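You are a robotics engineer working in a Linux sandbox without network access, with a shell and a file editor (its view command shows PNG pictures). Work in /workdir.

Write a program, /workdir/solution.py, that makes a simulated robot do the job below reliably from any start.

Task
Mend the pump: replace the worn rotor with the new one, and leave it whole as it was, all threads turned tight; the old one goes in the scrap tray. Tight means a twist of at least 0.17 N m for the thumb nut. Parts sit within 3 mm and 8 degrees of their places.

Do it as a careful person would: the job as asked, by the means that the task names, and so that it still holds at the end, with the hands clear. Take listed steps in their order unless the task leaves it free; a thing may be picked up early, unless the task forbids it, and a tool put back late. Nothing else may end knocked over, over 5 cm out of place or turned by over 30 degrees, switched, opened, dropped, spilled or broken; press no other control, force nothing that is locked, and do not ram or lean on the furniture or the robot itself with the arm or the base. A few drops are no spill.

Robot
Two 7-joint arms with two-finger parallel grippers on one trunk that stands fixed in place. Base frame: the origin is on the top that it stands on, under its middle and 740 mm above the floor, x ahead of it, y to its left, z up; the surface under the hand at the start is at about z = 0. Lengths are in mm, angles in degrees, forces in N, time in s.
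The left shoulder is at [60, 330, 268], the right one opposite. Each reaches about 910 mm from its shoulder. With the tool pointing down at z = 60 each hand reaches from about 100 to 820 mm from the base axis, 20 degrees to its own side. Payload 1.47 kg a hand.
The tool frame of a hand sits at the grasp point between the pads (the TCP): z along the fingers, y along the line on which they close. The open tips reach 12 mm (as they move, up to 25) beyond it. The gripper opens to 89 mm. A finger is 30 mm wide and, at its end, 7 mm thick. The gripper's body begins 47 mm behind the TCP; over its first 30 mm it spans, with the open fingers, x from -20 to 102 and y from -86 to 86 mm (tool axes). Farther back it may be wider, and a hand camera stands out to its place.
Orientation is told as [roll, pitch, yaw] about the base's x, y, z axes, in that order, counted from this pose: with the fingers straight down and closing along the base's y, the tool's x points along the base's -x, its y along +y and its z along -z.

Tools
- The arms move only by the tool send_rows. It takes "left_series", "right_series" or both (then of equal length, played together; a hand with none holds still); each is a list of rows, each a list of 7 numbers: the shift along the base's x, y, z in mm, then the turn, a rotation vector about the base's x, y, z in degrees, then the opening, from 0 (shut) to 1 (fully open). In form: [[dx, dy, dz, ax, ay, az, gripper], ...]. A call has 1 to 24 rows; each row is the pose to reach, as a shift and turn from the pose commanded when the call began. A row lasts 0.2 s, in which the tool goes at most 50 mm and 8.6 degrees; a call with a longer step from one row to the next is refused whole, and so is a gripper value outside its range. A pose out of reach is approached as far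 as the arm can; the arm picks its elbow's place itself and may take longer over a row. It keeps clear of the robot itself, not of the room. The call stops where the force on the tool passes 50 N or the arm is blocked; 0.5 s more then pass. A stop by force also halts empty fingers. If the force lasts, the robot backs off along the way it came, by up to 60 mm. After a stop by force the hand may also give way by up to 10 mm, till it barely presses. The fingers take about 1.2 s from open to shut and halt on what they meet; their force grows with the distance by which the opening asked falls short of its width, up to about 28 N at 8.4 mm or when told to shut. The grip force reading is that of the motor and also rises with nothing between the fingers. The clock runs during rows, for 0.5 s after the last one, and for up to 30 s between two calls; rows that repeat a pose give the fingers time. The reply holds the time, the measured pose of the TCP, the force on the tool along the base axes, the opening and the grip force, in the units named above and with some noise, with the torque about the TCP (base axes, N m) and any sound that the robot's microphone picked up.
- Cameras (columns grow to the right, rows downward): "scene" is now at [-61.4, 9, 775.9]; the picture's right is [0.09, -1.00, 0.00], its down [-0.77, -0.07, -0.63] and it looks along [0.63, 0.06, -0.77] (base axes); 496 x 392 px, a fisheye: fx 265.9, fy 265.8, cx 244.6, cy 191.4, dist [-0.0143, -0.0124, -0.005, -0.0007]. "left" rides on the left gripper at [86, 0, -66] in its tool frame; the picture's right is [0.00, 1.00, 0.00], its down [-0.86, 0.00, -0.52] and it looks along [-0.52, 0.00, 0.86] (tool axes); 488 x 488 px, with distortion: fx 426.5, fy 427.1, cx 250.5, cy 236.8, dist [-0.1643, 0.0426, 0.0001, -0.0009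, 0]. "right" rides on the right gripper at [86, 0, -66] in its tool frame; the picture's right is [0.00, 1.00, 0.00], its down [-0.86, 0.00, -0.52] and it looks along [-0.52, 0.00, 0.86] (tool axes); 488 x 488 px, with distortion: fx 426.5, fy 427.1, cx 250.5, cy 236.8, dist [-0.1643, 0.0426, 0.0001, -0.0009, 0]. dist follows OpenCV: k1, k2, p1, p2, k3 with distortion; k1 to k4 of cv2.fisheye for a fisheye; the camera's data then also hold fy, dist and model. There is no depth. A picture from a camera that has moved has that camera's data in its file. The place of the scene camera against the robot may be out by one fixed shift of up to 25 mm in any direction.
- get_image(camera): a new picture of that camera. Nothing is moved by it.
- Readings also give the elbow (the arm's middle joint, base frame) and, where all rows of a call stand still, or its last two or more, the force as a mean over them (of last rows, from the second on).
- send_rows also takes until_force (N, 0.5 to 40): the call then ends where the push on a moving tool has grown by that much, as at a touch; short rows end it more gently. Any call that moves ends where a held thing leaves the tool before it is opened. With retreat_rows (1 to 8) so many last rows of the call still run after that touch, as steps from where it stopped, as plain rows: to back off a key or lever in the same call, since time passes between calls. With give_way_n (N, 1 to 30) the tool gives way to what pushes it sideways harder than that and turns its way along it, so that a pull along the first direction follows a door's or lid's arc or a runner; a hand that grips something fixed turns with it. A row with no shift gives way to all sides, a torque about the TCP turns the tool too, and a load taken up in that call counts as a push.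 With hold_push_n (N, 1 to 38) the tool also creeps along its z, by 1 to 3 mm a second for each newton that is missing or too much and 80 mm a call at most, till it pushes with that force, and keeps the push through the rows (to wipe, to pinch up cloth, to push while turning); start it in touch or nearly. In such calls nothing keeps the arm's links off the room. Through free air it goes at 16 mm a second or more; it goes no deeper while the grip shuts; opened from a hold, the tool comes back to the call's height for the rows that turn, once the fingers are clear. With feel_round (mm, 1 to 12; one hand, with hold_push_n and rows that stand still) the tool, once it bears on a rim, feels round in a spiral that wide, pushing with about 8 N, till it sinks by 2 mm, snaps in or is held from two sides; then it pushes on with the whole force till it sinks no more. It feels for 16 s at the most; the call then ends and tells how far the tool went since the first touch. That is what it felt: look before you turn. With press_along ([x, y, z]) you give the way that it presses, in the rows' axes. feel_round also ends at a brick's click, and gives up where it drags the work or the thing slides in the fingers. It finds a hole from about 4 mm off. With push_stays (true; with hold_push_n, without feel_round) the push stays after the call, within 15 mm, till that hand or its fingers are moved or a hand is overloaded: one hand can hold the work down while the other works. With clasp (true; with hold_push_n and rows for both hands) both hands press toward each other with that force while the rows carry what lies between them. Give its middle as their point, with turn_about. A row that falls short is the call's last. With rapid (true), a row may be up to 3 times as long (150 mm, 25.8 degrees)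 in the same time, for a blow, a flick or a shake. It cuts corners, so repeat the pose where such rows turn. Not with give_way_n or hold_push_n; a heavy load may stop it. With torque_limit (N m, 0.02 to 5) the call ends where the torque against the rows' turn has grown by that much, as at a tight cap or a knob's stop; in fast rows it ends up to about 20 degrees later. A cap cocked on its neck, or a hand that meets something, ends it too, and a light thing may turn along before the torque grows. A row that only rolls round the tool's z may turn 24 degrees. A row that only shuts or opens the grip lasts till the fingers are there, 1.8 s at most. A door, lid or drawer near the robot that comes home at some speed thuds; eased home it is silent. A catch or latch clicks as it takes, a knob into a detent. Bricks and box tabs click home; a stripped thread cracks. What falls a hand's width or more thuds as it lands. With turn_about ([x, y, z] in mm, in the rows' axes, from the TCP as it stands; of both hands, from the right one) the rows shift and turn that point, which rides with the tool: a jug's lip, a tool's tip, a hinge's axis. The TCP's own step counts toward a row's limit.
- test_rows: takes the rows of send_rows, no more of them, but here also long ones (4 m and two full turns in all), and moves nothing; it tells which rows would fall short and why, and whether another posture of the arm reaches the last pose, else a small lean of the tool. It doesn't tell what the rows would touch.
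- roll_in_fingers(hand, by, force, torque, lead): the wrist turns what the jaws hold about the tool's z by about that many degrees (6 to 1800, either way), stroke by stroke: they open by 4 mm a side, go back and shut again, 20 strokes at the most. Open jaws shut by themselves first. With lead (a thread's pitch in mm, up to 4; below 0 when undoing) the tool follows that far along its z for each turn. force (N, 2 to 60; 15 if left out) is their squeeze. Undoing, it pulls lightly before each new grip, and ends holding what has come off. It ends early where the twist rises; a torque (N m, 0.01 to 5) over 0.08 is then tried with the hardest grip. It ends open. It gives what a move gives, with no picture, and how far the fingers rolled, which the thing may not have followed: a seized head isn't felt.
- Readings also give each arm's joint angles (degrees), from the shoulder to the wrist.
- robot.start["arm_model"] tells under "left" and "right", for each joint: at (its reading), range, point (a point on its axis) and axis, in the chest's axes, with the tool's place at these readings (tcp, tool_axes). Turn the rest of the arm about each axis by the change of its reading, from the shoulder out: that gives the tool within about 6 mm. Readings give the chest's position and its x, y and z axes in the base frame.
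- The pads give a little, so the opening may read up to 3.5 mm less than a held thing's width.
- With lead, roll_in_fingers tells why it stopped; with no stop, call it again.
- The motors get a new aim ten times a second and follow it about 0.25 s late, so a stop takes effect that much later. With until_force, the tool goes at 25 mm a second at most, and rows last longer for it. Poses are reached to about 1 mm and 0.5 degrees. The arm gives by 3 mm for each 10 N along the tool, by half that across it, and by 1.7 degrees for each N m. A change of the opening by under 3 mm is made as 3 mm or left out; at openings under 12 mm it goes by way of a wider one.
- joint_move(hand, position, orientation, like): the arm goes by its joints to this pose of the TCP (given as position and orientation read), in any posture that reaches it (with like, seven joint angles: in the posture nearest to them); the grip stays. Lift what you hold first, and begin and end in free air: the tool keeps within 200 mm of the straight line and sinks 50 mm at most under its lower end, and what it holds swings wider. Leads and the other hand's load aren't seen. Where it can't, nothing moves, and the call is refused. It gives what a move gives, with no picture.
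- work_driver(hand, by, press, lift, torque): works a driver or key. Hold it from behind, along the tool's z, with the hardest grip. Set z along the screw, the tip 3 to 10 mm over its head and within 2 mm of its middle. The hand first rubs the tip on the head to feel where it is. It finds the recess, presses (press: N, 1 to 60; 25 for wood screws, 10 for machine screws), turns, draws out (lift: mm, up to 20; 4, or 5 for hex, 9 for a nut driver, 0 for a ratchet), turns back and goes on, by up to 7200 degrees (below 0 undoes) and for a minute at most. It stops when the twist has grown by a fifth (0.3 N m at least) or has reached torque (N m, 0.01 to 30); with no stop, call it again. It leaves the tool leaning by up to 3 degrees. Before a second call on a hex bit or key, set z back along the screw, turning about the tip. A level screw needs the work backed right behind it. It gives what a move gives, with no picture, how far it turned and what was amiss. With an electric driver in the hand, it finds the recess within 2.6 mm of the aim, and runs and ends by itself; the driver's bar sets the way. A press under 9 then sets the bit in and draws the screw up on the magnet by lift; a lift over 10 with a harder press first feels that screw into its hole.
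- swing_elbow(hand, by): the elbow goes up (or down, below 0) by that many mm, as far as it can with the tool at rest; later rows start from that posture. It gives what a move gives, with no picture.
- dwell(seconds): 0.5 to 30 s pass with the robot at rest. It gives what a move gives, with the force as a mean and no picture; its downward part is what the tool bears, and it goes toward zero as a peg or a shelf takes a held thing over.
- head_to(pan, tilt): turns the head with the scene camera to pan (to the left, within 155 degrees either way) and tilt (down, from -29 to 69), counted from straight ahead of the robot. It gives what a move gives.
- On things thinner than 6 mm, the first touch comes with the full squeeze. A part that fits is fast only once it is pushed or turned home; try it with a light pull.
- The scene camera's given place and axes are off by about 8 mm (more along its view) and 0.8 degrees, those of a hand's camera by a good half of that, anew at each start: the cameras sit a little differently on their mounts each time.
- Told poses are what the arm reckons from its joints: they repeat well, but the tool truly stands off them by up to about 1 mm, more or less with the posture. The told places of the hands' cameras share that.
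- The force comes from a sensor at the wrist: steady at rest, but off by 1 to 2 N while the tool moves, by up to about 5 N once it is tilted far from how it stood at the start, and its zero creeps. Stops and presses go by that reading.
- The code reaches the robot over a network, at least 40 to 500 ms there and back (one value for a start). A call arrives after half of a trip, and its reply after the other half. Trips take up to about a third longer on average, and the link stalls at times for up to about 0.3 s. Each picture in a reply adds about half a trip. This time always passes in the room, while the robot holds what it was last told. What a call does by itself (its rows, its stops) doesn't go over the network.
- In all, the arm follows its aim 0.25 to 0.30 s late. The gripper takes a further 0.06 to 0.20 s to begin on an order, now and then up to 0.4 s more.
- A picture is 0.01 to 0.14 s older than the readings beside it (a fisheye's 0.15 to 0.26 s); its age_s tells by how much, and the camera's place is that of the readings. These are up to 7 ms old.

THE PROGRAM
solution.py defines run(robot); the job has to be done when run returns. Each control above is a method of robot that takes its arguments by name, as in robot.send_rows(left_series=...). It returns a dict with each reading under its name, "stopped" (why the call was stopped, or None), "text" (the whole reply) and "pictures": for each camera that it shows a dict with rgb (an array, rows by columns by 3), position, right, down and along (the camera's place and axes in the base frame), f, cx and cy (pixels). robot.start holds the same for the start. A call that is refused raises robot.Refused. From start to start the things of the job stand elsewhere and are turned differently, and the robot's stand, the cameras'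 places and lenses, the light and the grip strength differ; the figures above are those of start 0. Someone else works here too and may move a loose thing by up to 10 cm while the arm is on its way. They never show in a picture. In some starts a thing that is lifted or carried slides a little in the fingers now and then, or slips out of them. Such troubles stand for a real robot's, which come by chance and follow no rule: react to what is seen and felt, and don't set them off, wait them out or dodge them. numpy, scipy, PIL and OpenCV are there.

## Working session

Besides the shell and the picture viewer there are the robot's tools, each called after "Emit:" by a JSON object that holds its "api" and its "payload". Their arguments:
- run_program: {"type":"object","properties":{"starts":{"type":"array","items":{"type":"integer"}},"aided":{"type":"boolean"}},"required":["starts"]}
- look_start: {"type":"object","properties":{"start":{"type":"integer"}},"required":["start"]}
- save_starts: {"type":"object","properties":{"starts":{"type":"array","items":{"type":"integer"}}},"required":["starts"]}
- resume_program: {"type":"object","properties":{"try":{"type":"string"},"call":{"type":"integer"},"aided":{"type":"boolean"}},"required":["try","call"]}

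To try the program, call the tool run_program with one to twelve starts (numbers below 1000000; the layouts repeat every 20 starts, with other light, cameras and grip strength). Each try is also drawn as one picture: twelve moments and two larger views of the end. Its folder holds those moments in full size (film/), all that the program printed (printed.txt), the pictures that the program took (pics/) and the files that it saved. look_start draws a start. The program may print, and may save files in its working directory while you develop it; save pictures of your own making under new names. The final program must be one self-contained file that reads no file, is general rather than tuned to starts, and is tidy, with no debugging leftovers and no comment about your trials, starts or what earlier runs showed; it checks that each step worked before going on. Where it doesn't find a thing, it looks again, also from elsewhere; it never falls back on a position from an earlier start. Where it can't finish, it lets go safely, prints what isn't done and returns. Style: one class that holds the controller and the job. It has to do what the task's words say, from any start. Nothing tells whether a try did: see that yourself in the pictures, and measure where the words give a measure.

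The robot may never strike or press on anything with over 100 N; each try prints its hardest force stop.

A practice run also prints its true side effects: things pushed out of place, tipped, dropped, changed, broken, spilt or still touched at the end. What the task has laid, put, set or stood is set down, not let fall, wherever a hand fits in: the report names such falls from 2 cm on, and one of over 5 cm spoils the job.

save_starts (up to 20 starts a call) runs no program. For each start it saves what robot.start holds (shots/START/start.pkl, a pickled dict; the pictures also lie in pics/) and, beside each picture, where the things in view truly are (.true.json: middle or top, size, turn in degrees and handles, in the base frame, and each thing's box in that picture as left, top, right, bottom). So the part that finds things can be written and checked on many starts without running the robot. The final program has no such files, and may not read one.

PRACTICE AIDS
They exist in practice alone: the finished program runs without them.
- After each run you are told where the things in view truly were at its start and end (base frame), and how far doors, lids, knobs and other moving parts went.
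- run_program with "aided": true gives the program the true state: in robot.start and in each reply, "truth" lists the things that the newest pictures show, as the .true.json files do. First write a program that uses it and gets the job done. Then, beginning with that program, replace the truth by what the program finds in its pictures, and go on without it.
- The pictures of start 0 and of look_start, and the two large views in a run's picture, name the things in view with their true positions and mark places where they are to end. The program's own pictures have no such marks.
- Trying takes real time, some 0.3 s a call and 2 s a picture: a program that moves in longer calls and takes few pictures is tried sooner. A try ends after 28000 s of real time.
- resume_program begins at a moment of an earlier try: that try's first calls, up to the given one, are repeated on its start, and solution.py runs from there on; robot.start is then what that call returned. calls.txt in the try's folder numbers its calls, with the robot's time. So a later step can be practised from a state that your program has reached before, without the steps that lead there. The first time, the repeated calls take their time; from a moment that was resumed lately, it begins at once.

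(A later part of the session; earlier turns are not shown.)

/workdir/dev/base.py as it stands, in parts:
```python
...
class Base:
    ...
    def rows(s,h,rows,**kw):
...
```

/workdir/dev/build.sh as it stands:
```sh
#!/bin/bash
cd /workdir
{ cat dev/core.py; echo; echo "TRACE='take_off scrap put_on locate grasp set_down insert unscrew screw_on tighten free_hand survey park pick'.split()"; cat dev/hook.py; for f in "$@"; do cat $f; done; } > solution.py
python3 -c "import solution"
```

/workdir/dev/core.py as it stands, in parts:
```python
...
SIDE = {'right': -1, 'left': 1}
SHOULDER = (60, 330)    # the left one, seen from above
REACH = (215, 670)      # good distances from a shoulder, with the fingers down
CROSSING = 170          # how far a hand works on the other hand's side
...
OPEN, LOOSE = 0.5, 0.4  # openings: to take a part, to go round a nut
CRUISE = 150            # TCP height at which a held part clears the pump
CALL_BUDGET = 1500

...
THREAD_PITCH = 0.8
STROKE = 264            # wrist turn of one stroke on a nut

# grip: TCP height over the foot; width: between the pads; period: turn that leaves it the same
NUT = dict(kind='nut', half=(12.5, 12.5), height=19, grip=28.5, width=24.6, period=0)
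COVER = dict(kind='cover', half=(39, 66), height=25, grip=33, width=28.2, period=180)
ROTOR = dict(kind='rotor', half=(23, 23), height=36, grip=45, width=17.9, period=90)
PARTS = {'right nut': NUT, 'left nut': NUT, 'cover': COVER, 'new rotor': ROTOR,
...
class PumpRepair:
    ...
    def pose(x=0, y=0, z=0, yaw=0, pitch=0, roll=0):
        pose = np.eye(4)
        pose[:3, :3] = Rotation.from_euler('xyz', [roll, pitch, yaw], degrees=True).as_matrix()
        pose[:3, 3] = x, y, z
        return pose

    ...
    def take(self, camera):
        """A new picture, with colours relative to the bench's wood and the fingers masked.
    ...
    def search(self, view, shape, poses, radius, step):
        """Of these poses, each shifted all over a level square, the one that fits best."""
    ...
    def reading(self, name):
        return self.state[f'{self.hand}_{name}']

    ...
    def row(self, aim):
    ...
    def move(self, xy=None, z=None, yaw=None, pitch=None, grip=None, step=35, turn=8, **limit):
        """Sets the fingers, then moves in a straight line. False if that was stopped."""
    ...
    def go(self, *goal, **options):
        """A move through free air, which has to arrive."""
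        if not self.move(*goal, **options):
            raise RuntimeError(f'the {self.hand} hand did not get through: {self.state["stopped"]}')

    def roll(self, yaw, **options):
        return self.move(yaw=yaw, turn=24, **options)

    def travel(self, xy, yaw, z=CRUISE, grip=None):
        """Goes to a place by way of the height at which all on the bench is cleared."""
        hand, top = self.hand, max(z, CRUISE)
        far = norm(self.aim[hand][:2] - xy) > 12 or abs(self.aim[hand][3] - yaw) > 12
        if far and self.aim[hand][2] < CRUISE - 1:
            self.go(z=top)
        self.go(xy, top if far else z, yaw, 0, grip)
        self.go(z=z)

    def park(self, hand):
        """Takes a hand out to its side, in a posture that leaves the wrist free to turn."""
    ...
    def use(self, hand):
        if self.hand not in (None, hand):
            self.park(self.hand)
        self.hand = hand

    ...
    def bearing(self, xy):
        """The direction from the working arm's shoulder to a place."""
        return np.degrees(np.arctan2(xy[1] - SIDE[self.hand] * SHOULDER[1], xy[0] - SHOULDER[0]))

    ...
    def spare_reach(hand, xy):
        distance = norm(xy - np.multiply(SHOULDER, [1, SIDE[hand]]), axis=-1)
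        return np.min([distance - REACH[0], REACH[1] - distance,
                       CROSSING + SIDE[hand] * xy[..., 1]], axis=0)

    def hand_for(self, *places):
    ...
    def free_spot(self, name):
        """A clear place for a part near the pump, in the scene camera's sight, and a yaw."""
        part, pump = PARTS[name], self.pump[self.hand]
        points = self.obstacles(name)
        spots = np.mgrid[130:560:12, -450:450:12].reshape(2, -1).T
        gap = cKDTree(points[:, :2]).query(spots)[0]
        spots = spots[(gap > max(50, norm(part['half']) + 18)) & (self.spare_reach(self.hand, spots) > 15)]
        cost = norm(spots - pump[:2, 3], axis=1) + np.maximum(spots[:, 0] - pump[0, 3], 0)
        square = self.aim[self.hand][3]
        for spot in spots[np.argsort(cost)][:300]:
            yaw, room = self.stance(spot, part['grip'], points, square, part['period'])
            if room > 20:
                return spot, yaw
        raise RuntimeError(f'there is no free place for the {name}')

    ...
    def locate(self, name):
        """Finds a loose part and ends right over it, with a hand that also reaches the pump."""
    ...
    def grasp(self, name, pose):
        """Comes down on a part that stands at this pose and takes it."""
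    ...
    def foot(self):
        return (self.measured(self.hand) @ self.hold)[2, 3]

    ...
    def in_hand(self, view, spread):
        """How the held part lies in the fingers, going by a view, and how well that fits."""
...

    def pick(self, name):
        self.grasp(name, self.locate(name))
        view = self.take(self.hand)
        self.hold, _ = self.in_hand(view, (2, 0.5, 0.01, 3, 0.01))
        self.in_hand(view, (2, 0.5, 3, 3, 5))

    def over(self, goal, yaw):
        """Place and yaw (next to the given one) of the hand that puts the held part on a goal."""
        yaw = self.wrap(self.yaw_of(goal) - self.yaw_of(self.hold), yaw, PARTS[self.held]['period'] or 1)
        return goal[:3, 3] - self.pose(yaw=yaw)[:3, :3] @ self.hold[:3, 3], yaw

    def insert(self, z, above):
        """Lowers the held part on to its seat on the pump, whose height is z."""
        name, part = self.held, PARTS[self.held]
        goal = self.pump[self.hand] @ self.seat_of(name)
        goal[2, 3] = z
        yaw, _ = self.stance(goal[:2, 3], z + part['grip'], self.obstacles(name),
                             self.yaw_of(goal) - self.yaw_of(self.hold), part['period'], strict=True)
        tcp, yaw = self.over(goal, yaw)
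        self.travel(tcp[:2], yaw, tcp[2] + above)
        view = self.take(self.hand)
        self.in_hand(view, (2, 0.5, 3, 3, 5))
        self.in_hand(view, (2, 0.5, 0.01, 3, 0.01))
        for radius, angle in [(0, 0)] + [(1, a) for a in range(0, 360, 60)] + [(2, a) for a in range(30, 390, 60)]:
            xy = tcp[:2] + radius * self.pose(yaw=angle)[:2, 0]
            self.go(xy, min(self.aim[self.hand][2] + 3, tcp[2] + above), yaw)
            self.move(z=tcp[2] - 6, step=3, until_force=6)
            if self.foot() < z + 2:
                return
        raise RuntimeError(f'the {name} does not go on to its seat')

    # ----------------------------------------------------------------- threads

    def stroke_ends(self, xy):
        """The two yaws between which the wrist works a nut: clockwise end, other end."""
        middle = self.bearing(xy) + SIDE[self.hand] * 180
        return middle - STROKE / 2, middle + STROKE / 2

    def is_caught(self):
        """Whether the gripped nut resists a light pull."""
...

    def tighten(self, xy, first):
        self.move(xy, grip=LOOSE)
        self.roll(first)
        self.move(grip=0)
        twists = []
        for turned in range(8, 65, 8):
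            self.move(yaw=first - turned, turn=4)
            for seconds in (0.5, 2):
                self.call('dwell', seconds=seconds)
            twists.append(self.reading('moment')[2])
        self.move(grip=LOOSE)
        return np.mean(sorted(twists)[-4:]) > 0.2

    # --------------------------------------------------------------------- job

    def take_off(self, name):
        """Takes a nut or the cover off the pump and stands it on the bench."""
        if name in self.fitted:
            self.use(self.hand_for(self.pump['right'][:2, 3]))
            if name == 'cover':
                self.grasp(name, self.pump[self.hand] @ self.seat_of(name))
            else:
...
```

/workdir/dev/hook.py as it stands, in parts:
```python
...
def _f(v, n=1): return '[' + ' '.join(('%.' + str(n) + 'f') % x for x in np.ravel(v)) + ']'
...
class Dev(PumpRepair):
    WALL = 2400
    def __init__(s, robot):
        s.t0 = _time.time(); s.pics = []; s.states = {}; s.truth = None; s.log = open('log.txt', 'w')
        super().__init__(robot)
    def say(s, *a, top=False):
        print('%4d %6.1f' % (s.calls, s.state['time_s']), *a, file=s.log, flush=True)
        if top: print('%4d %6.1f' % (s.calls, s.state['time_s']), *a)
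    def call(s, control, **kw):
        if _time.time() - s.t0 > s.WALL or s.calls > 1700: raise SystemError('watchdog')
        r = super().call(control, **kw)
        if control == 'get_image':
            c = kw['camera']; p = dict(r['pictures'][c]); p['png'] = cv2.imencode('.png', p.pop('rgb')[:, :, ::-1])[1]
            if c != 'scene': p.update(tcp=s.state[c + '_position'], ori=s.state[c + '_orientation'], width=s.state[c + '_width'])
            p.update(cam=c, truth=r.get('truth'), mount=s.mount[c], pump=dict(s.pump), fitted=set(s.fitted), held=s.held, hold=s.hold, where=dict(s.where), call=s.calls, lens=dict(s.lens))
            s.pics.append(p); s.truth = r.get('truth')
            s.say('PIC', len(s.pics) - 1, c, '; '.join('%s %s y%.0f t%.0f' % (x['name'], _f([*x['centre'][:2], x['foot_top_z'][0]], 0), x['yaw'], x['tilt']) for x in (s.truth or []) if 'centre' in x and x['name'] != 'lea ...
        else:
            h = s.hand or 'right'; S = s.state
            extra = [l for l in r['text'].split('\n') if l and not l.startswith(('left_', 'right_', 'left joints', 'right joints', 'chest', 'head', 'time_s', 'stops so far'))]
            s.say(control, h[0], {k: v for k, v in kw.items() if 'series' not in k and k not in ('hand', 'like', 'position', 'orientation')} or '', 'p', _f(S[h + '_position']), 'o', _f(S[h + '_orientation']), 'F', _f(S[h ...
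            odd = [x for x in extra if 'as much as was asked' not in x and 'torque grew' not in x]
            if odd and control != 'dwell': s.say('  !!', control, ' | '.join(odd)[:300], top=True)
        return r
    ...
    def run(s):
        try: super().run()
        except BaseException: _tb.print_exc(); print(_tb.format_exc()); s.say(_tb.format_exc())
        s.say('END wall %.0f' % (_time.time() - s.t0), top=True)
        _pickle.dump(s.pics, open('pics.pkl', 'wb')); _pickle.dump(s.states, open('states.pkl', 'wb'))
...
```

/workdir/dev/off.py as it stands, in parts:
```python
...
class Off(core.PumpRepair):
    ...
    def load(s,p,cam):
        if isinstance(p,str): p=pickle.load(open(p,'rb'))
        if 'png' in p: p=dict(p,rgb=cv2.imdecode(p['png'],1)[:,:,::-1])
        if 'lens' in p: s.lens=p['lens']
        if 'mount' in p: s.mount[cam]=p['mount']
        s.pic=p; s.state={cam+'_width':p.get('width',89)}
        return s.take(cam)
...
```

```bash
cd /workdir/runs; for s in 21 23 24 25 26 27 28 29 30 31; do echo "== $s"; awk '/>> insert/{f=1;n=0} f&&/until_force/{n++} f&&/HOLD/{c++; if(c%2==1) print substr($0,13,150)} f&&(/>> put_on/||/>> screw_on/||/>> free_hand/){print "   touches",n; f=0}' 012_start$s/log.txt; done
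```

```text
== 21
HOLD new rotor [-0.2 -0.0 -45.0 90.1 -0.2 0.2] -> [0.2 0.0 -45.2 90.0 -0.2 -0.8] q 0.92 world [310.1 -49.1 83.0 90.0 -0.2 -0.6]
   touches 5
== 23
HOLD new rotor [-0.1 0.1 -44.5 0.8 0.3 0.1] -> [0.2 0.0 -44.6 -0.0 -0.7 0.1] q 0.93 world [360.1 0.3 83.2 -0.9 -0.7 0.4]
   touches 1
HOLD cover [0.0 0.1 -32.9 -0.0 -0.2 0.1] -> [0.2 0.1 -33.0 -0.0 -0.5 0.1] q 0.51 world [359.6 0.1 101.8 -0.1 -0.8 -0.2]
   touches 1
HOLD right nut [-0.8 0.0 -27.5 0.0 -0.1 0.1] -> [-0.2 0.0 -27.9 -0.2 0.1 0.1] q 1.00 world [358.7 -50.9 99.8 -15.3 0.0 0.4]
   touches 5
== 24
HOLD new rotor [-0.9 -0.2 -45.2 89.9 0.1 -0.0] -> [-0.6 -0.2 -45.1 89.8 0.1 -1.3] q 0.93 world [359.8 -49.4 83.6 89.7 0.1 -1.2]
   touches 1
HOLD cover [-0.2 -0.1 -33.3 -0.2 0.1 -0.2] -> [-0.3 -0.1 -33.0 -0.3 -0.4 -0.2] q 0.47 world [359.6 -50.6 102.0 -0.2 0.2 -0.4]
   touches 5
HOLD right nut [0.5 -0.1 -28.5 0.0 -0.0 -0.1] -> [0.7 -0.1 -28.5 0.5 -0.8 -0.1] q 1.00 world [360.0 -102.6 99.8 -14.3 -0.6 -0.4]
   touches 1
== 25
HOLD new rotor [0.6 -0.0 -45.5 0.1 0.2 0.1] -> [0.6 -0.0 -45.0 -0.1 -0.9 0.1] q 0.93 world [310.0 -49.6 84.2 0.2 -0.8 0.1]
   touches 1
HOLD cover [-1.0 -0.1 -32.7 0.1 0.0 -0.1] -> [-1.1 0.0 -32.9 0.0 -0.1 -0.1] q 0.47 world [310.3 -50.3 101.9 0.4 0.2 -0.3]
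   touches 1
HOLD right nut [0.4 -0.1 -28.2 0.0 0.1 -0.0] -> [0.5 -0.1 -28.2 -0.3 -0.1 -0.0] q 1.00 world [311.2 -101.6 100.6 -15.2 -0.2 -0.1]
   touches 1
== 26
HOLD new rotor [-0.3 0.1 -44.8 0.2 0.2 0.1] -> [0.2 0.0 -45.0 0.0 -1.1 0.1] q 0.93 world [309.6 -50.1 84.2 -0.3 -0.9 0.1]
   touches 5
HOLD cover [-0.0 0.1 -32.7 -0.0 0.3 0.0] -> [0.1 0.2 -33.0 -0.1 -0.1 0.0] q 0.55 world [309.7 -50.0 102.0 -0.3 -0.1 -0.2]
   touches 1
HOLD right nut [0.5 0.0 -28.5 -0.3 -0.0 0.0] -> [0.5 -0.0 -28.4 0.0 -0.5 0.0] q 1.00 world [309.5 -102.1 99.9 -15.0 -0.5 0.0]
   touches 1
== 27
HOLD new rotor [-0.3 0.1 -45.0 89.8 -0.0 -0.2] -> [0.0 0.1 -44.8 89.8 -0.0 -1.6] q 0.87 world [360.3 101.3 83.5 89.5 0.1 -1.9]
   touches 1
HOLD cover [-0.9 -0.1 -32.9 0.1 0.2 -0.3] -> [-0.7 0.1 -33.3 0.1 -0.1 -0.3] q 0.53 world [360.3 101.2 101.4 -0.5 0.1 -0.3]
   touches 5
HOLD right nut [-0.4 0.1 -28.1 -0.1 -0.3 0.1] -> [-0.3 0.1 -28.2 -0.5 -0.8 0.1] q 1.00 world [358.8 49.0 99.7 -0.4 -1.1 0.1]
   touches 5
== 28
HOLD new rotor [-0.2 0.4 -45.5 90.1 0.1 -0.0] -> [-0.0 0.3 -45.1 90.1 0.1 -1.2] q 0.97 world [311.2 -0.7 84.5 89.9 0.2 -1.0]
   touches 1
HOLD cover [-0.9 0.5 -32.9 -0.1 0.0 -0.1] -> [-0.6 0.5 -33.5 -0.2 -0.1 -0.1] q 0.56 world [311.3 -0.6 101.4 -0.4 -0.1 -0.1]
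   touches 1
HOLD right nut [-0.5 0.3 -28.7 -30.0 -0.0 0.0] -> [-0.2 0.4 -28.8 -30.0 -0.7 0.4] q 1.00 world [310.0 -52.1 100.1 -30.1 -0.8 0.3]
   touches 5
== 29
HOLD new rotor [0.3 0.0 -45.1 0.2 -0.0 0.0] -> [0.5 -0.0 -44.6 0.2 -1.6 -0.0] q 0.90 world [310.0 -50.7 83.9 -0.4 -1.5 0.2]
   touches 1
HOLD cover [-0.4 0.2 -32.9 -0.1 -0.2 0.1] -> [-0.3 0.1 -33.3 -0.1 -0.4 0.1] q 0.56 world [310.7 -50.8 101.7 -0.7 -0.6 0.1]
   touches 1
HOLD right nut [-0.3 -0.1 -28.0 -14.9 -0.0 -0.1] -> [-0.2 -0.0 -27.8 -14.7 -1.2 0.2] q 1.00 world [309.8 -103.2 100.4 -30.0 -1.2 0.2]
   touches 1
== 30
HOLD new rotor [0.6 -0.0 -44.4 89.6 0.1 -0.1] -> [1.1 -0.1 -44.8 89.8 0.1 -1.4] q 0.94 world [360.4 -2.0 83.8 89.8 0.4 -1.3]
   touches 5
HOLD cover [-0.4 -0.1 -32.4 0.3 -0.1 -0.2] -> [-0.1 -0.0 -32.8 0.3 -0.5 -0.2] q 0.49 world [360.3 -0.2 101.5 -0.2 -0.6 -0.2]
   touches 1
HOLD right nut [0.0 0.1 -28.4 0.3 -0.0 -0.0] -> [0.2 0.0 -28.3 -0.0 -1.2 -0.0] q 1.00 world [359.8 -53.1 100.6 -15.6 -1.1 0.3]
   touches 1
== 31
HOLD new rotor [-0.8 -0.3 -44.5 89.5 -0.0 -0.0] -> [-0.6 -0.2 -44.3 89.7 -0.0 -1.1] q 0.90 world [309.6 0.2 84.3 90.2 -0.1 -0.8]
   touches 5
HOLD cover [-0.4 0.0 -32.6 0.2 0.2 0.0] -> [-0.4 -0.0 -32.8 0.2 0.2 0.0] q 0.64 world [310.4 -0.0 101.7 0.3 0.4 0.2]
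   touches 1
HOLD right nut [-0.5 -0.2 -28.0 -15.5 -0.1 0.0] -> [-0.6 -0.2 -27.9 -15.3 -0.7 0.2] q 1.00 world [310.7 -52.0 100.0 -29.8 -0.7 0.1]
   touches 1
```

```bash
cd /workdir/runs; ls 012_start22 | head -20; ls 012_start22/film | head -20; for s in 20 21 22 23 24 25 26 27 28 29 30 31; do grep -o " g 2[0-9.]*\| g 3[0-9.]*" 012_start$s/log.txt | sort | uniq -c | sort -rn | head -1; done; grep -h "would meet" 012_start21/log.txt | head -2 | cut -c1-600
```

```text
calls.txt
film
film.png
log.txt
pics
pics.pkl
printed.txt
solution.py
states.pkl
00_0s.png
01_19s.png
02_47s.png
03_77s.png
04_107s.png
05_138s.png
06_171s.png
07_217s.png
08_274s.png
09_340s.png
10_426s.png
11_505s.png
      9  g 28.0
     11  g 28.0
     19  g 27.9
    114  g 28.0
    123  g 28.0
    129  g 27.8
    112  g 28.0
    119  g 27.9
    121  g 28.0
    111  g 28.0
    131  g 27.8
    123  g 28.0
 157  335.4 send_rows r  p [104.1 141.9 151.5] o [0.0 0.0 4.0] F [0.3 0.2 0.8] M [-0.02 0.04 -0.01] w 44.4 g 0.2 j [30 11 56 123 -11 52 -91] right hand out of reach, approached as far as the arm can: row 2 (row 2: the arm would meet the other arm; short by 23.0 mm and 3.0 degrees)
 157  335.4   !! send_rows right hand out of reach, approached as far as the arm can: row 2 (row 2: the arm would meet the other arm; short by 23.0 mm and 3.0 degrees)
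```

View /workdir/runs/012_start22/film.png

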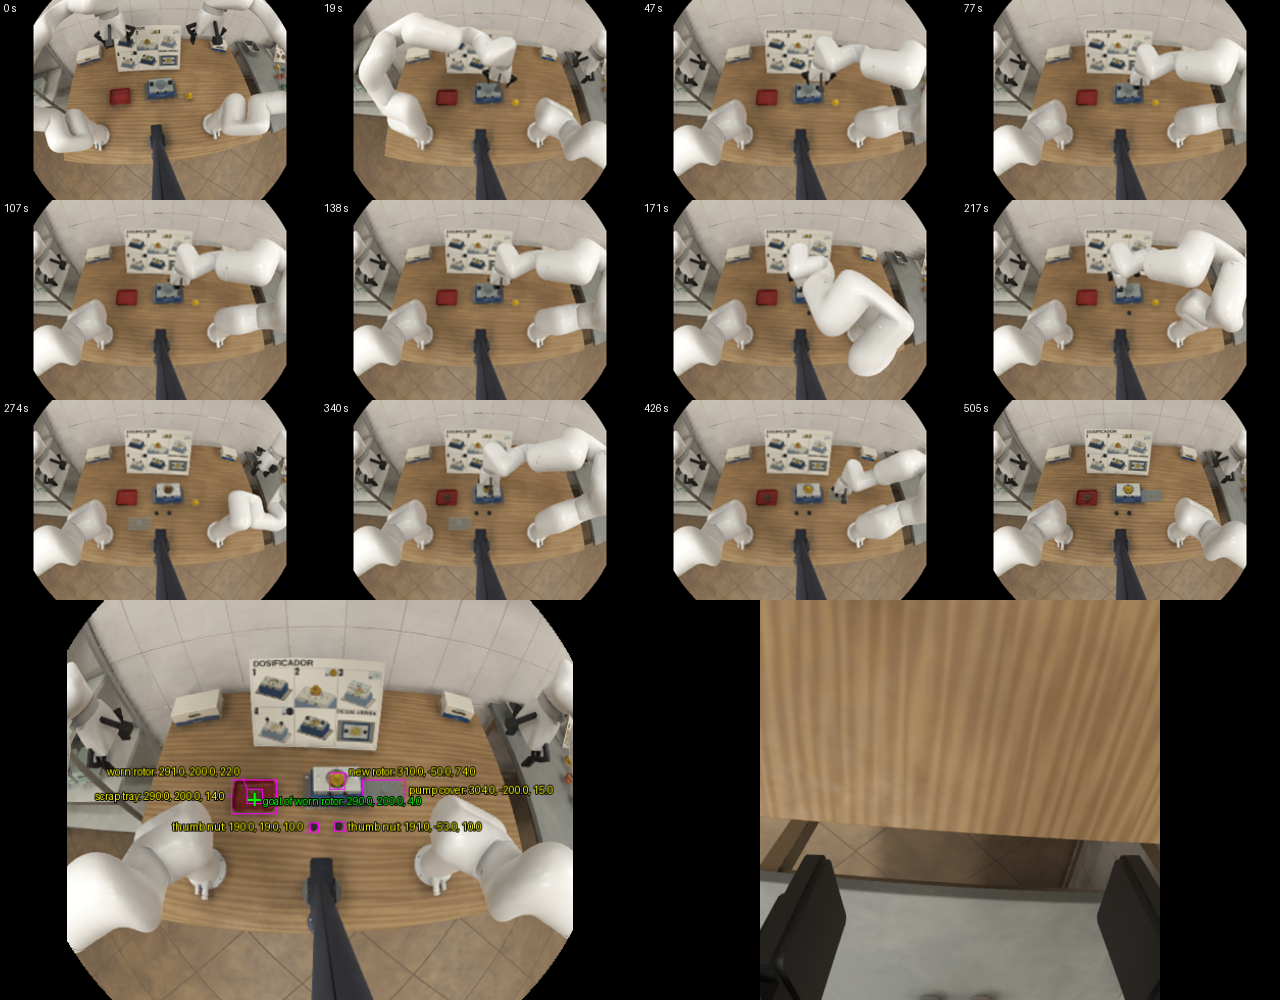

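```bash
cd /workdir; cat > dev/t7.py <<'E'
from off import *
import re
o=Off()
P=pickle.load(open('/workdir/runs/012_start22/pics.pkl','rb'))
print(P[21]['truth'][:3])
print(P[-1]['truth'][:2])
E
cd dev; python3 t7.py | cut -c1-1500; cd ../runs; for s in 21 22 23 24 25 26 27 28 29 30 31; do grep -h "CAL right" 012_start$s/log.txt | cut -c13-200; done; grep -A22 ">> insert 56" 012_start26/log.txt | sed -e 's/ j \[[^]]*\]//; s/; thumb nut[^;]*//g; s/; worn rotor[^;]*//; s/; scrap tray[^;]*//; s/ M \[[^]]*\]//' | cut -c1-170
```

```text
[{'name': 'new rotor', 'centre': [310.0, -50.0, 74.0], 'size': [46.0, 46.0, 36.0], 'yaw': 6.0, 'tilt': 0, 'foot_top_z': [56.0, 92.0]}, {'name': 'pump cover', 'centre': [310.0, -50.0, 112.0], 'size': [132.0, 78.0, 25.0], 'yaw': -94.0, 'tilt': 0, 'foot_top_z': [100.0, 125.0]}, {'name': 'thumb nut', 'centre': [190.0, 19.0, 10.0], 'size': [25.0, 25.0, 19.0], 'yaw': 80.0, 'tilt': 0, 'foot_top_z': [0.0, 19.0]}]
[{'name': 'new rotor', 'centre': [310.0, -50.0, 74.0], 'size': [46.0, 46.0, 36.0], 'yaw': 5.0, 'tilt': 0, 'foot_top_z': [56.0, 92.0]}, {'name': 'pump cover', 'centre': [298.0, -245.0, 13.0], 'size': [132.0, 78.0, 25.0], 'yaw': -86.0, 'tilt': 0, 'foot_top_z': [0.0, 25.0]}]
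CAL right mount [3.7 0.3 9.9 0.2 0.7 -0.2] pump [310.3 -49.4 0.0 0.2 0.0 0.0] lens [-86.53 -0.04 66.29] q 0.92
CAL right mount [-2.9 2.5 -1.4 0.0 0.2 0.1] pump [309.6 -50.4 0.0 -0.3 0.0 0.0] lens [-86.39 -0.13 66.15] q 0.89
CAL right mount [1.1 -4.6 12.5 0.6 0.2 0.2] pump [359.6 0.4 0.0 -0.1 0.0 0.0] lens [-86.42 -0.01 66.16] q 0.92
CAL right mount [-0.4 3.4 1.0 0.1 0.1 -0.6] pump [360.2 -50.2 0.0 0.0 0.0 0.0] lens [-86.58 -0.15 66.25] q 0.89
CAL right mount [1.0 2.9 7.8 -0.2 -0.4 0.1] pump [310.1 -49.9 0.0 0.2 0.0 0.0] lens [-86.48 -0.19 66.18] q 0.92
CAL right mount [0.5 3.0 2.5 0.2 0.2 -0.4] pump [309.5 -49.7 0.0 -0.3 0.0 0.0] lens [-86.51 0.02 66.17] q 0.91
CAL right mount [1.2 -0.7 0.2 0.3 -0.3 -0.1] pump [359.8 101.2 0.0 -0.3 0.0 0.0] lens [-86.49 -0.07 66.34] q 0.90
CAL right mount [1.9 -1.9 -1.1 0.1 0.2 0.5] pump [311.3 0.0 0.0 -0.3 0.0 0.0] lens [-86.46 0.12 66.05] q 0.93
CAL right mount [-1.3 0.3 -2.1 0.6 -0.1 0.1] pump [310.7 -50.8 0.0 -0.4 0.0 0.0] lens [-86.39 -0.10 66.29] q 0.91
CAL right mount [1.0 4.1 -15.8 0.3 -0.5 0.1] pump [360.1 -1.0 0.0 -0.2 0.0 0.0] lens [-84.02 -0.05 61.98] q 0.90
CAL right mount [-2.4 2.8 5.9 -0.5 0.3 -0.5] pump [310.5 0.1 0.0 0.0 0.0 0.0] lens [-86.17 -0.37 66.08] q 0.91
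 144  340.9 >> insert 56.0 28
 145  342.6 send_rows r  p [416.1 -312.5 150.4] o [0.0 0.0 -22.0] F [-0.3 0.1 -0.3] w 17.9 g 28.6 
 146  345.2 send_rows r  p [310.2 -49.5 150.6] o [0.0 0.2 -0.3] F [-0.2 0.2 -0.4] w 17.9 g 28.0 
 147  346.1 send_rows r  p [309.8 -50.1 129.1] o [0.1 0.2 -0.3] F [-0.1 0.2 -0.5] w 17.9 g 27.6 
 148  346.1 PIC 20 right new rotor [310 -50 84] y-180 t0; pump cover [298 -247 0] y90 t0
 148  346.1 HOLD new rotor [-0.3 0.1 -44.8 0.2 0.2 0.1] -> [0.2 0.0 -45.0 0.0 -1.1 0.1] q 0.93 world [309.6 -50.1 84.2 -0.3 -0.9 0.1]
 148  346.1 HOLD new rotor [-0.3 0.1 -44.8 0.2 0.2 0.1] -> [-0.3 0.0 -44.8 0.1 0.2 0.1] q 0.85 world [309.1 -50.1 84.4 -0.2 0.3 0.1]
 149  349.1 send_rows r {'until_force': 6} p [310.2 -49.4 108.6] o [0.1 0.2 -0.3] F [-1.0 0.2 0.6] w 17.9 g 27.8 stopped in row 9 (right hand): TOUCH
 150  350.0 send_rows r  p [311.3 -49.7 111.7] o [0.1 0.2 -0.3] F [-0.3 0.4 -0.2] w 17.9 g 27.6 
 151  351.4 send_rows r {'until_force': 6} p [311.1 -48.9 109.5] o [0.1 0.2 -0.3] F [-0.3 0.1 0.4] w 17.9 g 27.7 stopped in row 3 (right hand): TOUCH
 152  352.4 send_rows r  p [310.8 -49.0 112.3] o [0.1 0.2 -0.3] F [-0.2 0.4 -0.2] w 17.9 g 28.0 
 153  353.7 send_rows r {'until_force': 6} p [311.4 -48.7 109.8] o [0.1 0.2 -0.3] F [-0.5 0.1 0.4] w 17.9 g 28.1 stopped in row 3 (right hand): TOUCH
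 154  354.6 send_rows r  p [310.2 -48.8 112.6] o [0.1 0.2 -0.3] F [-0.2 0.4 -0.3] w 17.9 g 28.3 
 155  356.1 send_rows r {'until_force': 6} p [310.8 -48.9 109.1] o [0.1 0.2 -0.3] F [-0.8 -0.4 0.8] w 17.9 g 27.9 stopped in row 4 (right hand): TOUCH
 156  357.1 send_rows r  p [309.2 -49.2 112.4] o [0.1 0.2 -0.3] F [-0.2 0.5 -0.2] w 17.9 g 27.5 
 157  358.9 send_rows r {'until_force': 6} p [309.8 -49.8 101.1] o [0.1 0.1 -0.3] F [-0.2 0.3 0.6] w 17.9 g 27.8 stopped in row 6 (right hand): TOUCH
 158  360.2 send_rows r  p [309.8 -49.8 101.1] o [0.1 0.1 -0.3] F [-0.2 0.6 0.2] w 44.9 g 0.1 
 159  361.4 send_rows r  p [309.2 -49.8 149.6] o [0.2 0.1 -0.3] F [-0.1 0.3 0.1] w 44.9 g 0.0 
 159  361.4 >> put_on cover
 159  361.4 >> pick cover
 159  361.4 >> locate cover
 160  366.9 send_rows r  p [297.8 -246.6 149.8] o [-0.1 0.2 179.6] F [-0.2 0.4 0.1] w 44.9 g 0.1 
 161  368.0 send_rows r  p [297.2 -245.8 92.8] o [0.0 0.1 179.8] F [-0.4 0.3 0.0] w 44.9 g 0.0 
```

```bash
cd /workdir; cat > dev/moved.py <<'E'
import pickle,sys,glob,numpy as np
for d in sys.argv[1:]:
    try: P=pickle.load(open(d+'/pics.pkl','rb'))
    except Exception as e: print(d,'no pics'); continue
    last={}
    for i,p in enumerate(P):
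        T=[t for t in (p['truth'] or []) if 'centre' in t]
        for t in T:
            n=t['name']; c=np.array(t['centre'])
            if t['foot_top_z'][0]>6 : 
                if n!='thumb nut': last.pop(n,None)
                continue
            if n=='thumb nut':
                L=last.setdefault(n,[])
                if not L or min(np.linalg.norm(c-x) for x in L)>6:
                    L.append(c)
                    if len(L)>2: print(d,'pic',i,'call',p['call'],'nut',L)
                continue
            if n in last and np.linalg.norm(last[n][0]-c)>6: print(d,'pic',i,'call',last[n][2],'->',p['call'],n,last[n][0],last[n][1],'->',c,t['yaw'],t['tilt'])
            last[n]=c,t['yaw'],p['call']
E
python3 dev/moved.py runs/012_start*
```

```text
runs/012_start21 pic 19 call 148 -> 155 pump cover [142. 138.  13.] -90.0 -> [ 81. 144.  13.] -83.0 0
runs/012_start25 pic 16 call 124 -> 133 new rotor [136. -43.  18.] 12.0 -> [ 102. -117.   18.] 18.0 0
runs/012_start26 pic 17 call 126 -> 136 new rotor [ 450. -273.   18.] 152.0 -> [ 417. -312.   18.] 158.0 0
```

```bash
cd /workdir; cat > dev/x3.py <<'E'

class X(Dev):
    def run(s):
        for h in SIDE: s.park(h)
        out={}
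        for h in ('right',):
            s.use(h); xy=np.array([310,0.]); s.travel(xy,s.bearing(xy)+SIDE[h]*55,150,0.5)
            first=True
            for x in (60,90,120,150,190,240,300):
                line=''
                for y in range(-450,301,50):
                    cell=''
                    for sw in (45,135,225,315):
                        yaw=s.bearing((x,y))+SIDE[h]*sw
                        a=s.aim[h]; rows=[]
                        goal=np.array([x,y,150,yaw,0.])
                        for t in (0.34,0.67,1): rows.append(s.row(a+(goal-a)*t))
                        goal[2]=28; rows.append(s.row(goal))
                        try: r=s.robot.test_rows(**{h+'_series':rows}); t=r['text']
                        except Exception as e: r={}; t='REF '+str(e)
                        if first: print(r); first=False
                        out[h,x,y,sw]=t
        _pickle.dump(out,open('reach.pkl','wb'))
def run(robot): X(robot).run()
E
bash dev/build.sh dev/x3.py
```

```text
(no output)
```

Emit:
{"api": "run_program", "payload": {"starts": [0]}}

```text
start 0: the program ran to its end; ended at 147 s after 453 calls; force stops 0; side effects: none; picture: runs/013_start0/film.png
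truly, at the start (base frame, mm): new rotor middle [305.0, -200.0, 18.0], turned 78.0 degrees; pump cover middle [310.0, 0.0, 87.0], turned -90.0 degrees; thumb nut middle [310.0, 52.0, 89.0], turned -90.0 degrees; thumb nut middle [310.0, -52.0, 89.0], turned -90.0 degrees; worn rotor middle [310.0, 0.0, 74.0], turned -90.0 degrees; scrap tray top [290.0, 250.0, 4.0], turned -90.0 degrees; leaflet middle [530.0, 28.0, 133.0], turned -95.0 degrees; scrap tray middle [290.0, 250.0, 14.0], turned -90.0 degrees
truly, at the end (base frame, mm): new rotor middle [305.0, -200.0, 18.0], turned 78.0 degrees; pump cover middle [310.0, 0.0, 87.0], turned -90.0 degrees; thumb nut middle [310.0, 52.0, 89.0], turned -90.0 degrees; thumb nut middle [310.0, -52.0, 89.0], turned -90.0 degrees; worn rotor middle [310.0, 0.0, 74.0], turned -90.0 degrees; scrap tray top [290.0, 250.0, 4.0], turned -90.0 degrees; leaflet middle [530.0, 28.0, 133.0], turned -95.0 degrees; scrap tray middle [290.0, 250.0, 14.0], turned -90.0 degrees
{'stopped': None, 'text': "right hand would fall short: row 2, 3, 4 (row 2: the arm would meet the robot's body; short by 50.0 mm and 12.0 degrees; another posture of the arm reaches the last pose)", 'right hand would fall short': "row 2, 3, 4 (row 2: the arm would meet the robot's body; short by 50.0 mm and 12.0 degrees; another posture of the arm reaches the last pose)", 'pictures': {}}
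```

```bash
cd /workdir; cat > dev/t8.py <<'E'
import pickle,re,collections
o=pickle.load(open('/workdir/runs/013_start0/reach.pkl','rb'))
C=collections.Counter()
print('   ',' '.join('%4d'%y for y in range(300,-451,-50)))
for x in (300,240,190,150,120,90,60):
    line=[]
    for y in range(300,-451,-50):
        c=''
        for sw in (45,135,225,315):
            t=o['right',x,y,sw]
            m=re.search(r'\(row \d: ([^;]*);',t)
            k=m.group(1) if m else t[:30]
            C[k]+=1
            c+='.' if 'short' not in t else 'B' if 'body' in t else 'A' if 'other arm' in t else 'J' if 'joint' in t else 'x'
        line.append(c)
    print('%3d'%x,' '.join(line))
print(C)
E
python3 dev/t8.py
```

```text
     300  250  200  150  100   50    0  -50 -100 -150 -200 -250 -300 -350 -400 -450
300 .... .... .... .... .... .... .... .... .... .... .... .... .... .... .... ....
240 A... .... .... .... .... .... .... .... .... .... .... .... .BBB .BBB ..BB ....
190 AAAA AAAA .A.A .A.. .... .... .... .... .... .... BBBB JJJB JJJJ JJJJ JJJJ .BBJ
150 AAAA AAAA AAAA .A.. .... .... .... .... .... ...B JJJB BBJB BBBB BBBB BBBB BJJB
120 AAAA AAAA AAAA .AAA .... .... .... .... .... BBBB JJJB BBBB BBBB BBBB BBBB BBBB
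 90 AAAA AAAA AAAA AAAA .... B..B .... .B.. .... BBBB JJBB BBBB BBBB BBBB BBBB BBBB
 60 AAAA AAAA AAAA AAAA B... BB.B BBBB BBB. .B.. BBBB JJBB BBBB BBBB BBBB BBBB BBBB
Counter({'every row is in reach': 221, "the arm would meet the robot's body": 126, 'the arm would meet the other arm': 72, 'joint 2, 4 at its end (1 is at the shoulder)': 25, 'joint 4, 7 at its end (1 is at the shoulder)': 4})
```

```bash
cd /workdir; cp dev/core.py dev/core_v2.py; python3 - <<'E'
import re
s=open('dev/core.py').read()
def rep(a,b):
    global s
    assert s.count(a)==1,(s.count(a),a)
    s=s.replace(a,b)
rep("REACH = (215, 670)      # good distances from a shoulder, with the fingers down","REACH = (205, 670)      # distances from a shoulder that are reached with the fingers down")
rep("CALL_BUDGET = 1500","CALL_BUDGET = 1200")
rep("STROKE = 264            # wrist turn of one stroke on a nut","STROKE = 264            # wrist turn of one stroke on a nut\nTIGHT = 0.21            # N m, with a margin for the sensor's noise")
rep('''        distance = norm(xy - np.multiply(SHOULDER, [1, SIDE[hand]]), axis=-1)
        return np.min([distance - REACH[0], REACH[1] - distance,
                       CROSSING + SIDE[hand] * xy[..., 1]], axis=0)
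''','''        own, other = (norm(xy - np.multiply(SHOULDER, [1, way * SIDE[hand]]), axis=-1)
                      for way in (1, -1))
        return np.min([own - REACH[0], other - REACH[0], REACH[1] - own,
                       CROSSING + SIDE[hand] * xy[..., 1]], axis=0)
''')
rep('''        cost = norm(spots - pump[:2, 3], axis=1) + np.maximum(spots[:, 0] - pump[0, 3], 0)
''','''        spare = np.maximum(*(self.spare_reach(hand, spots) for hand in SIDE))
        cost = (norm(spots - pump[:2, 3], axis=1) + 0.5 * np.maximum(spots[:, 0] - pump[0, 3], 0)
                + 1.5 * np.maximum(100 - spare, 0) + 1.5 * np.maximum(180 - norm(spots, axis=1), 0))
''')
rep('''        self.go(xy, top if far else z, yaw, 0, grip)
        self.go(z=z)
''','''        self.go(xy, top if far else max(z, self.aim[hand][2]), yaw, 0, grip)
        self.go(z=z, **({'step': 5, 'until_force': 8} if z < CRUISE else {}))
''')
a=s.index("    def pick(self, name):"); b=s.index("    def over(self, goal, yaw):")
s=s[:a]+'''    def pick(self, name):
        self.grasp(name, self.locate(name))
        self.hold, _ = self.in_hand(self.take(self.hand), (2, 0.5, 0.01, 3, 0.01))

'''+s[b:]
a=s.index("        tcp, yaw = self.over(goal, yaw)\n        self.travel"); b=s.index("    # ----------------------------------------------------------------- threads")
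s=s[:a]+'''        for radius in (1, 1.5, 2):
            tcp, yaw = self.over(goal, yaw)
            self.travel(tcp[:2], yaw, tcp[2] + above)
            view = self.take(self.hand)
            self.in_hand(view, (2, 0.5, 3, 5, 5))
            self.hold, _ = self.in_hand(view, (2, 0.5, 3, 5, 0.01))
            tcp, yaw = self.over(goal, yaw)
            ring = [radius * self.pose(yaw=180 + turn)[:2, 0] for turn in (0, 60, -60, 120, -120, 180)]
            for offset in (0, *ring):
                self.go(tcp[:2] + offset, min(self.aim[self.hand][2] + 3, tcp[2] + above), yaw)
                self.move(z=tcp[2] - 6, step=3, until_force=6)
                if self.foot() < z + part['slack']:
                    return
        raise RuntimeError(f'the {name} does not go on to its seat')

'''+s[b:]
rep("width=24.6, period=0)","width=24.6, period=0, slack=2.2)")
rep("width=28.2, period=180)","width=28.2, period=180, slack=5)")
rep("width=17.9, period=90)","width=17.9, period=90, slack=4)")
a=s.index("    def tighten(self, xy, first):"); b=s.index("    # --------------------------------------------------------------------- job")
s=s[:a]+'''    def tighten(self, xy, first):
        """Turns a nut on in small steps. True once it has borne the full twist twice."""
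        self.move(grip=LOOSE)
        self.roll(first, xy=xy)
        self.take(self.hand)
        self.move(xy, grip=0)
        rest, twists = self.reading('moment')[2], []
        while len(twists) < 9 and np.sum(np.greater(twists, TIGHT)) < 2:
            self.move(yaw=self.aim[self.hand][3] - 8, turn=4)
            twists.append(self.reading('moment')[2] - max(rest, 0))
        self.move(grip=LOOSE)
        return np.sum(np.greater(twists, TIGHT)) >= 2

'''+s[b:]
open('dev/core.py','w').write(s)
h=open('dev/hook.py').read()
h=h.replace("WALL = 2400","WALL = 1400").replace("s.calls > 1700","s.calls > 600")
h=h.replace("except BaseException: _tb.print_exc(); print(_tb.format_exc()); s.say(_tb.format_exc())","except BaseException: print('CRASH', _tb.format_exc()[-400:]); s.say(_tb.format_exc())")
h=h.replace("'p', _f(S[h + '_position']),","'p', _f(S[h + '_position'] + s.bias[h]),")
open('dev/hook.py','w').write(h)
E
bash dev/build.sh
```

```text
(no output)
```

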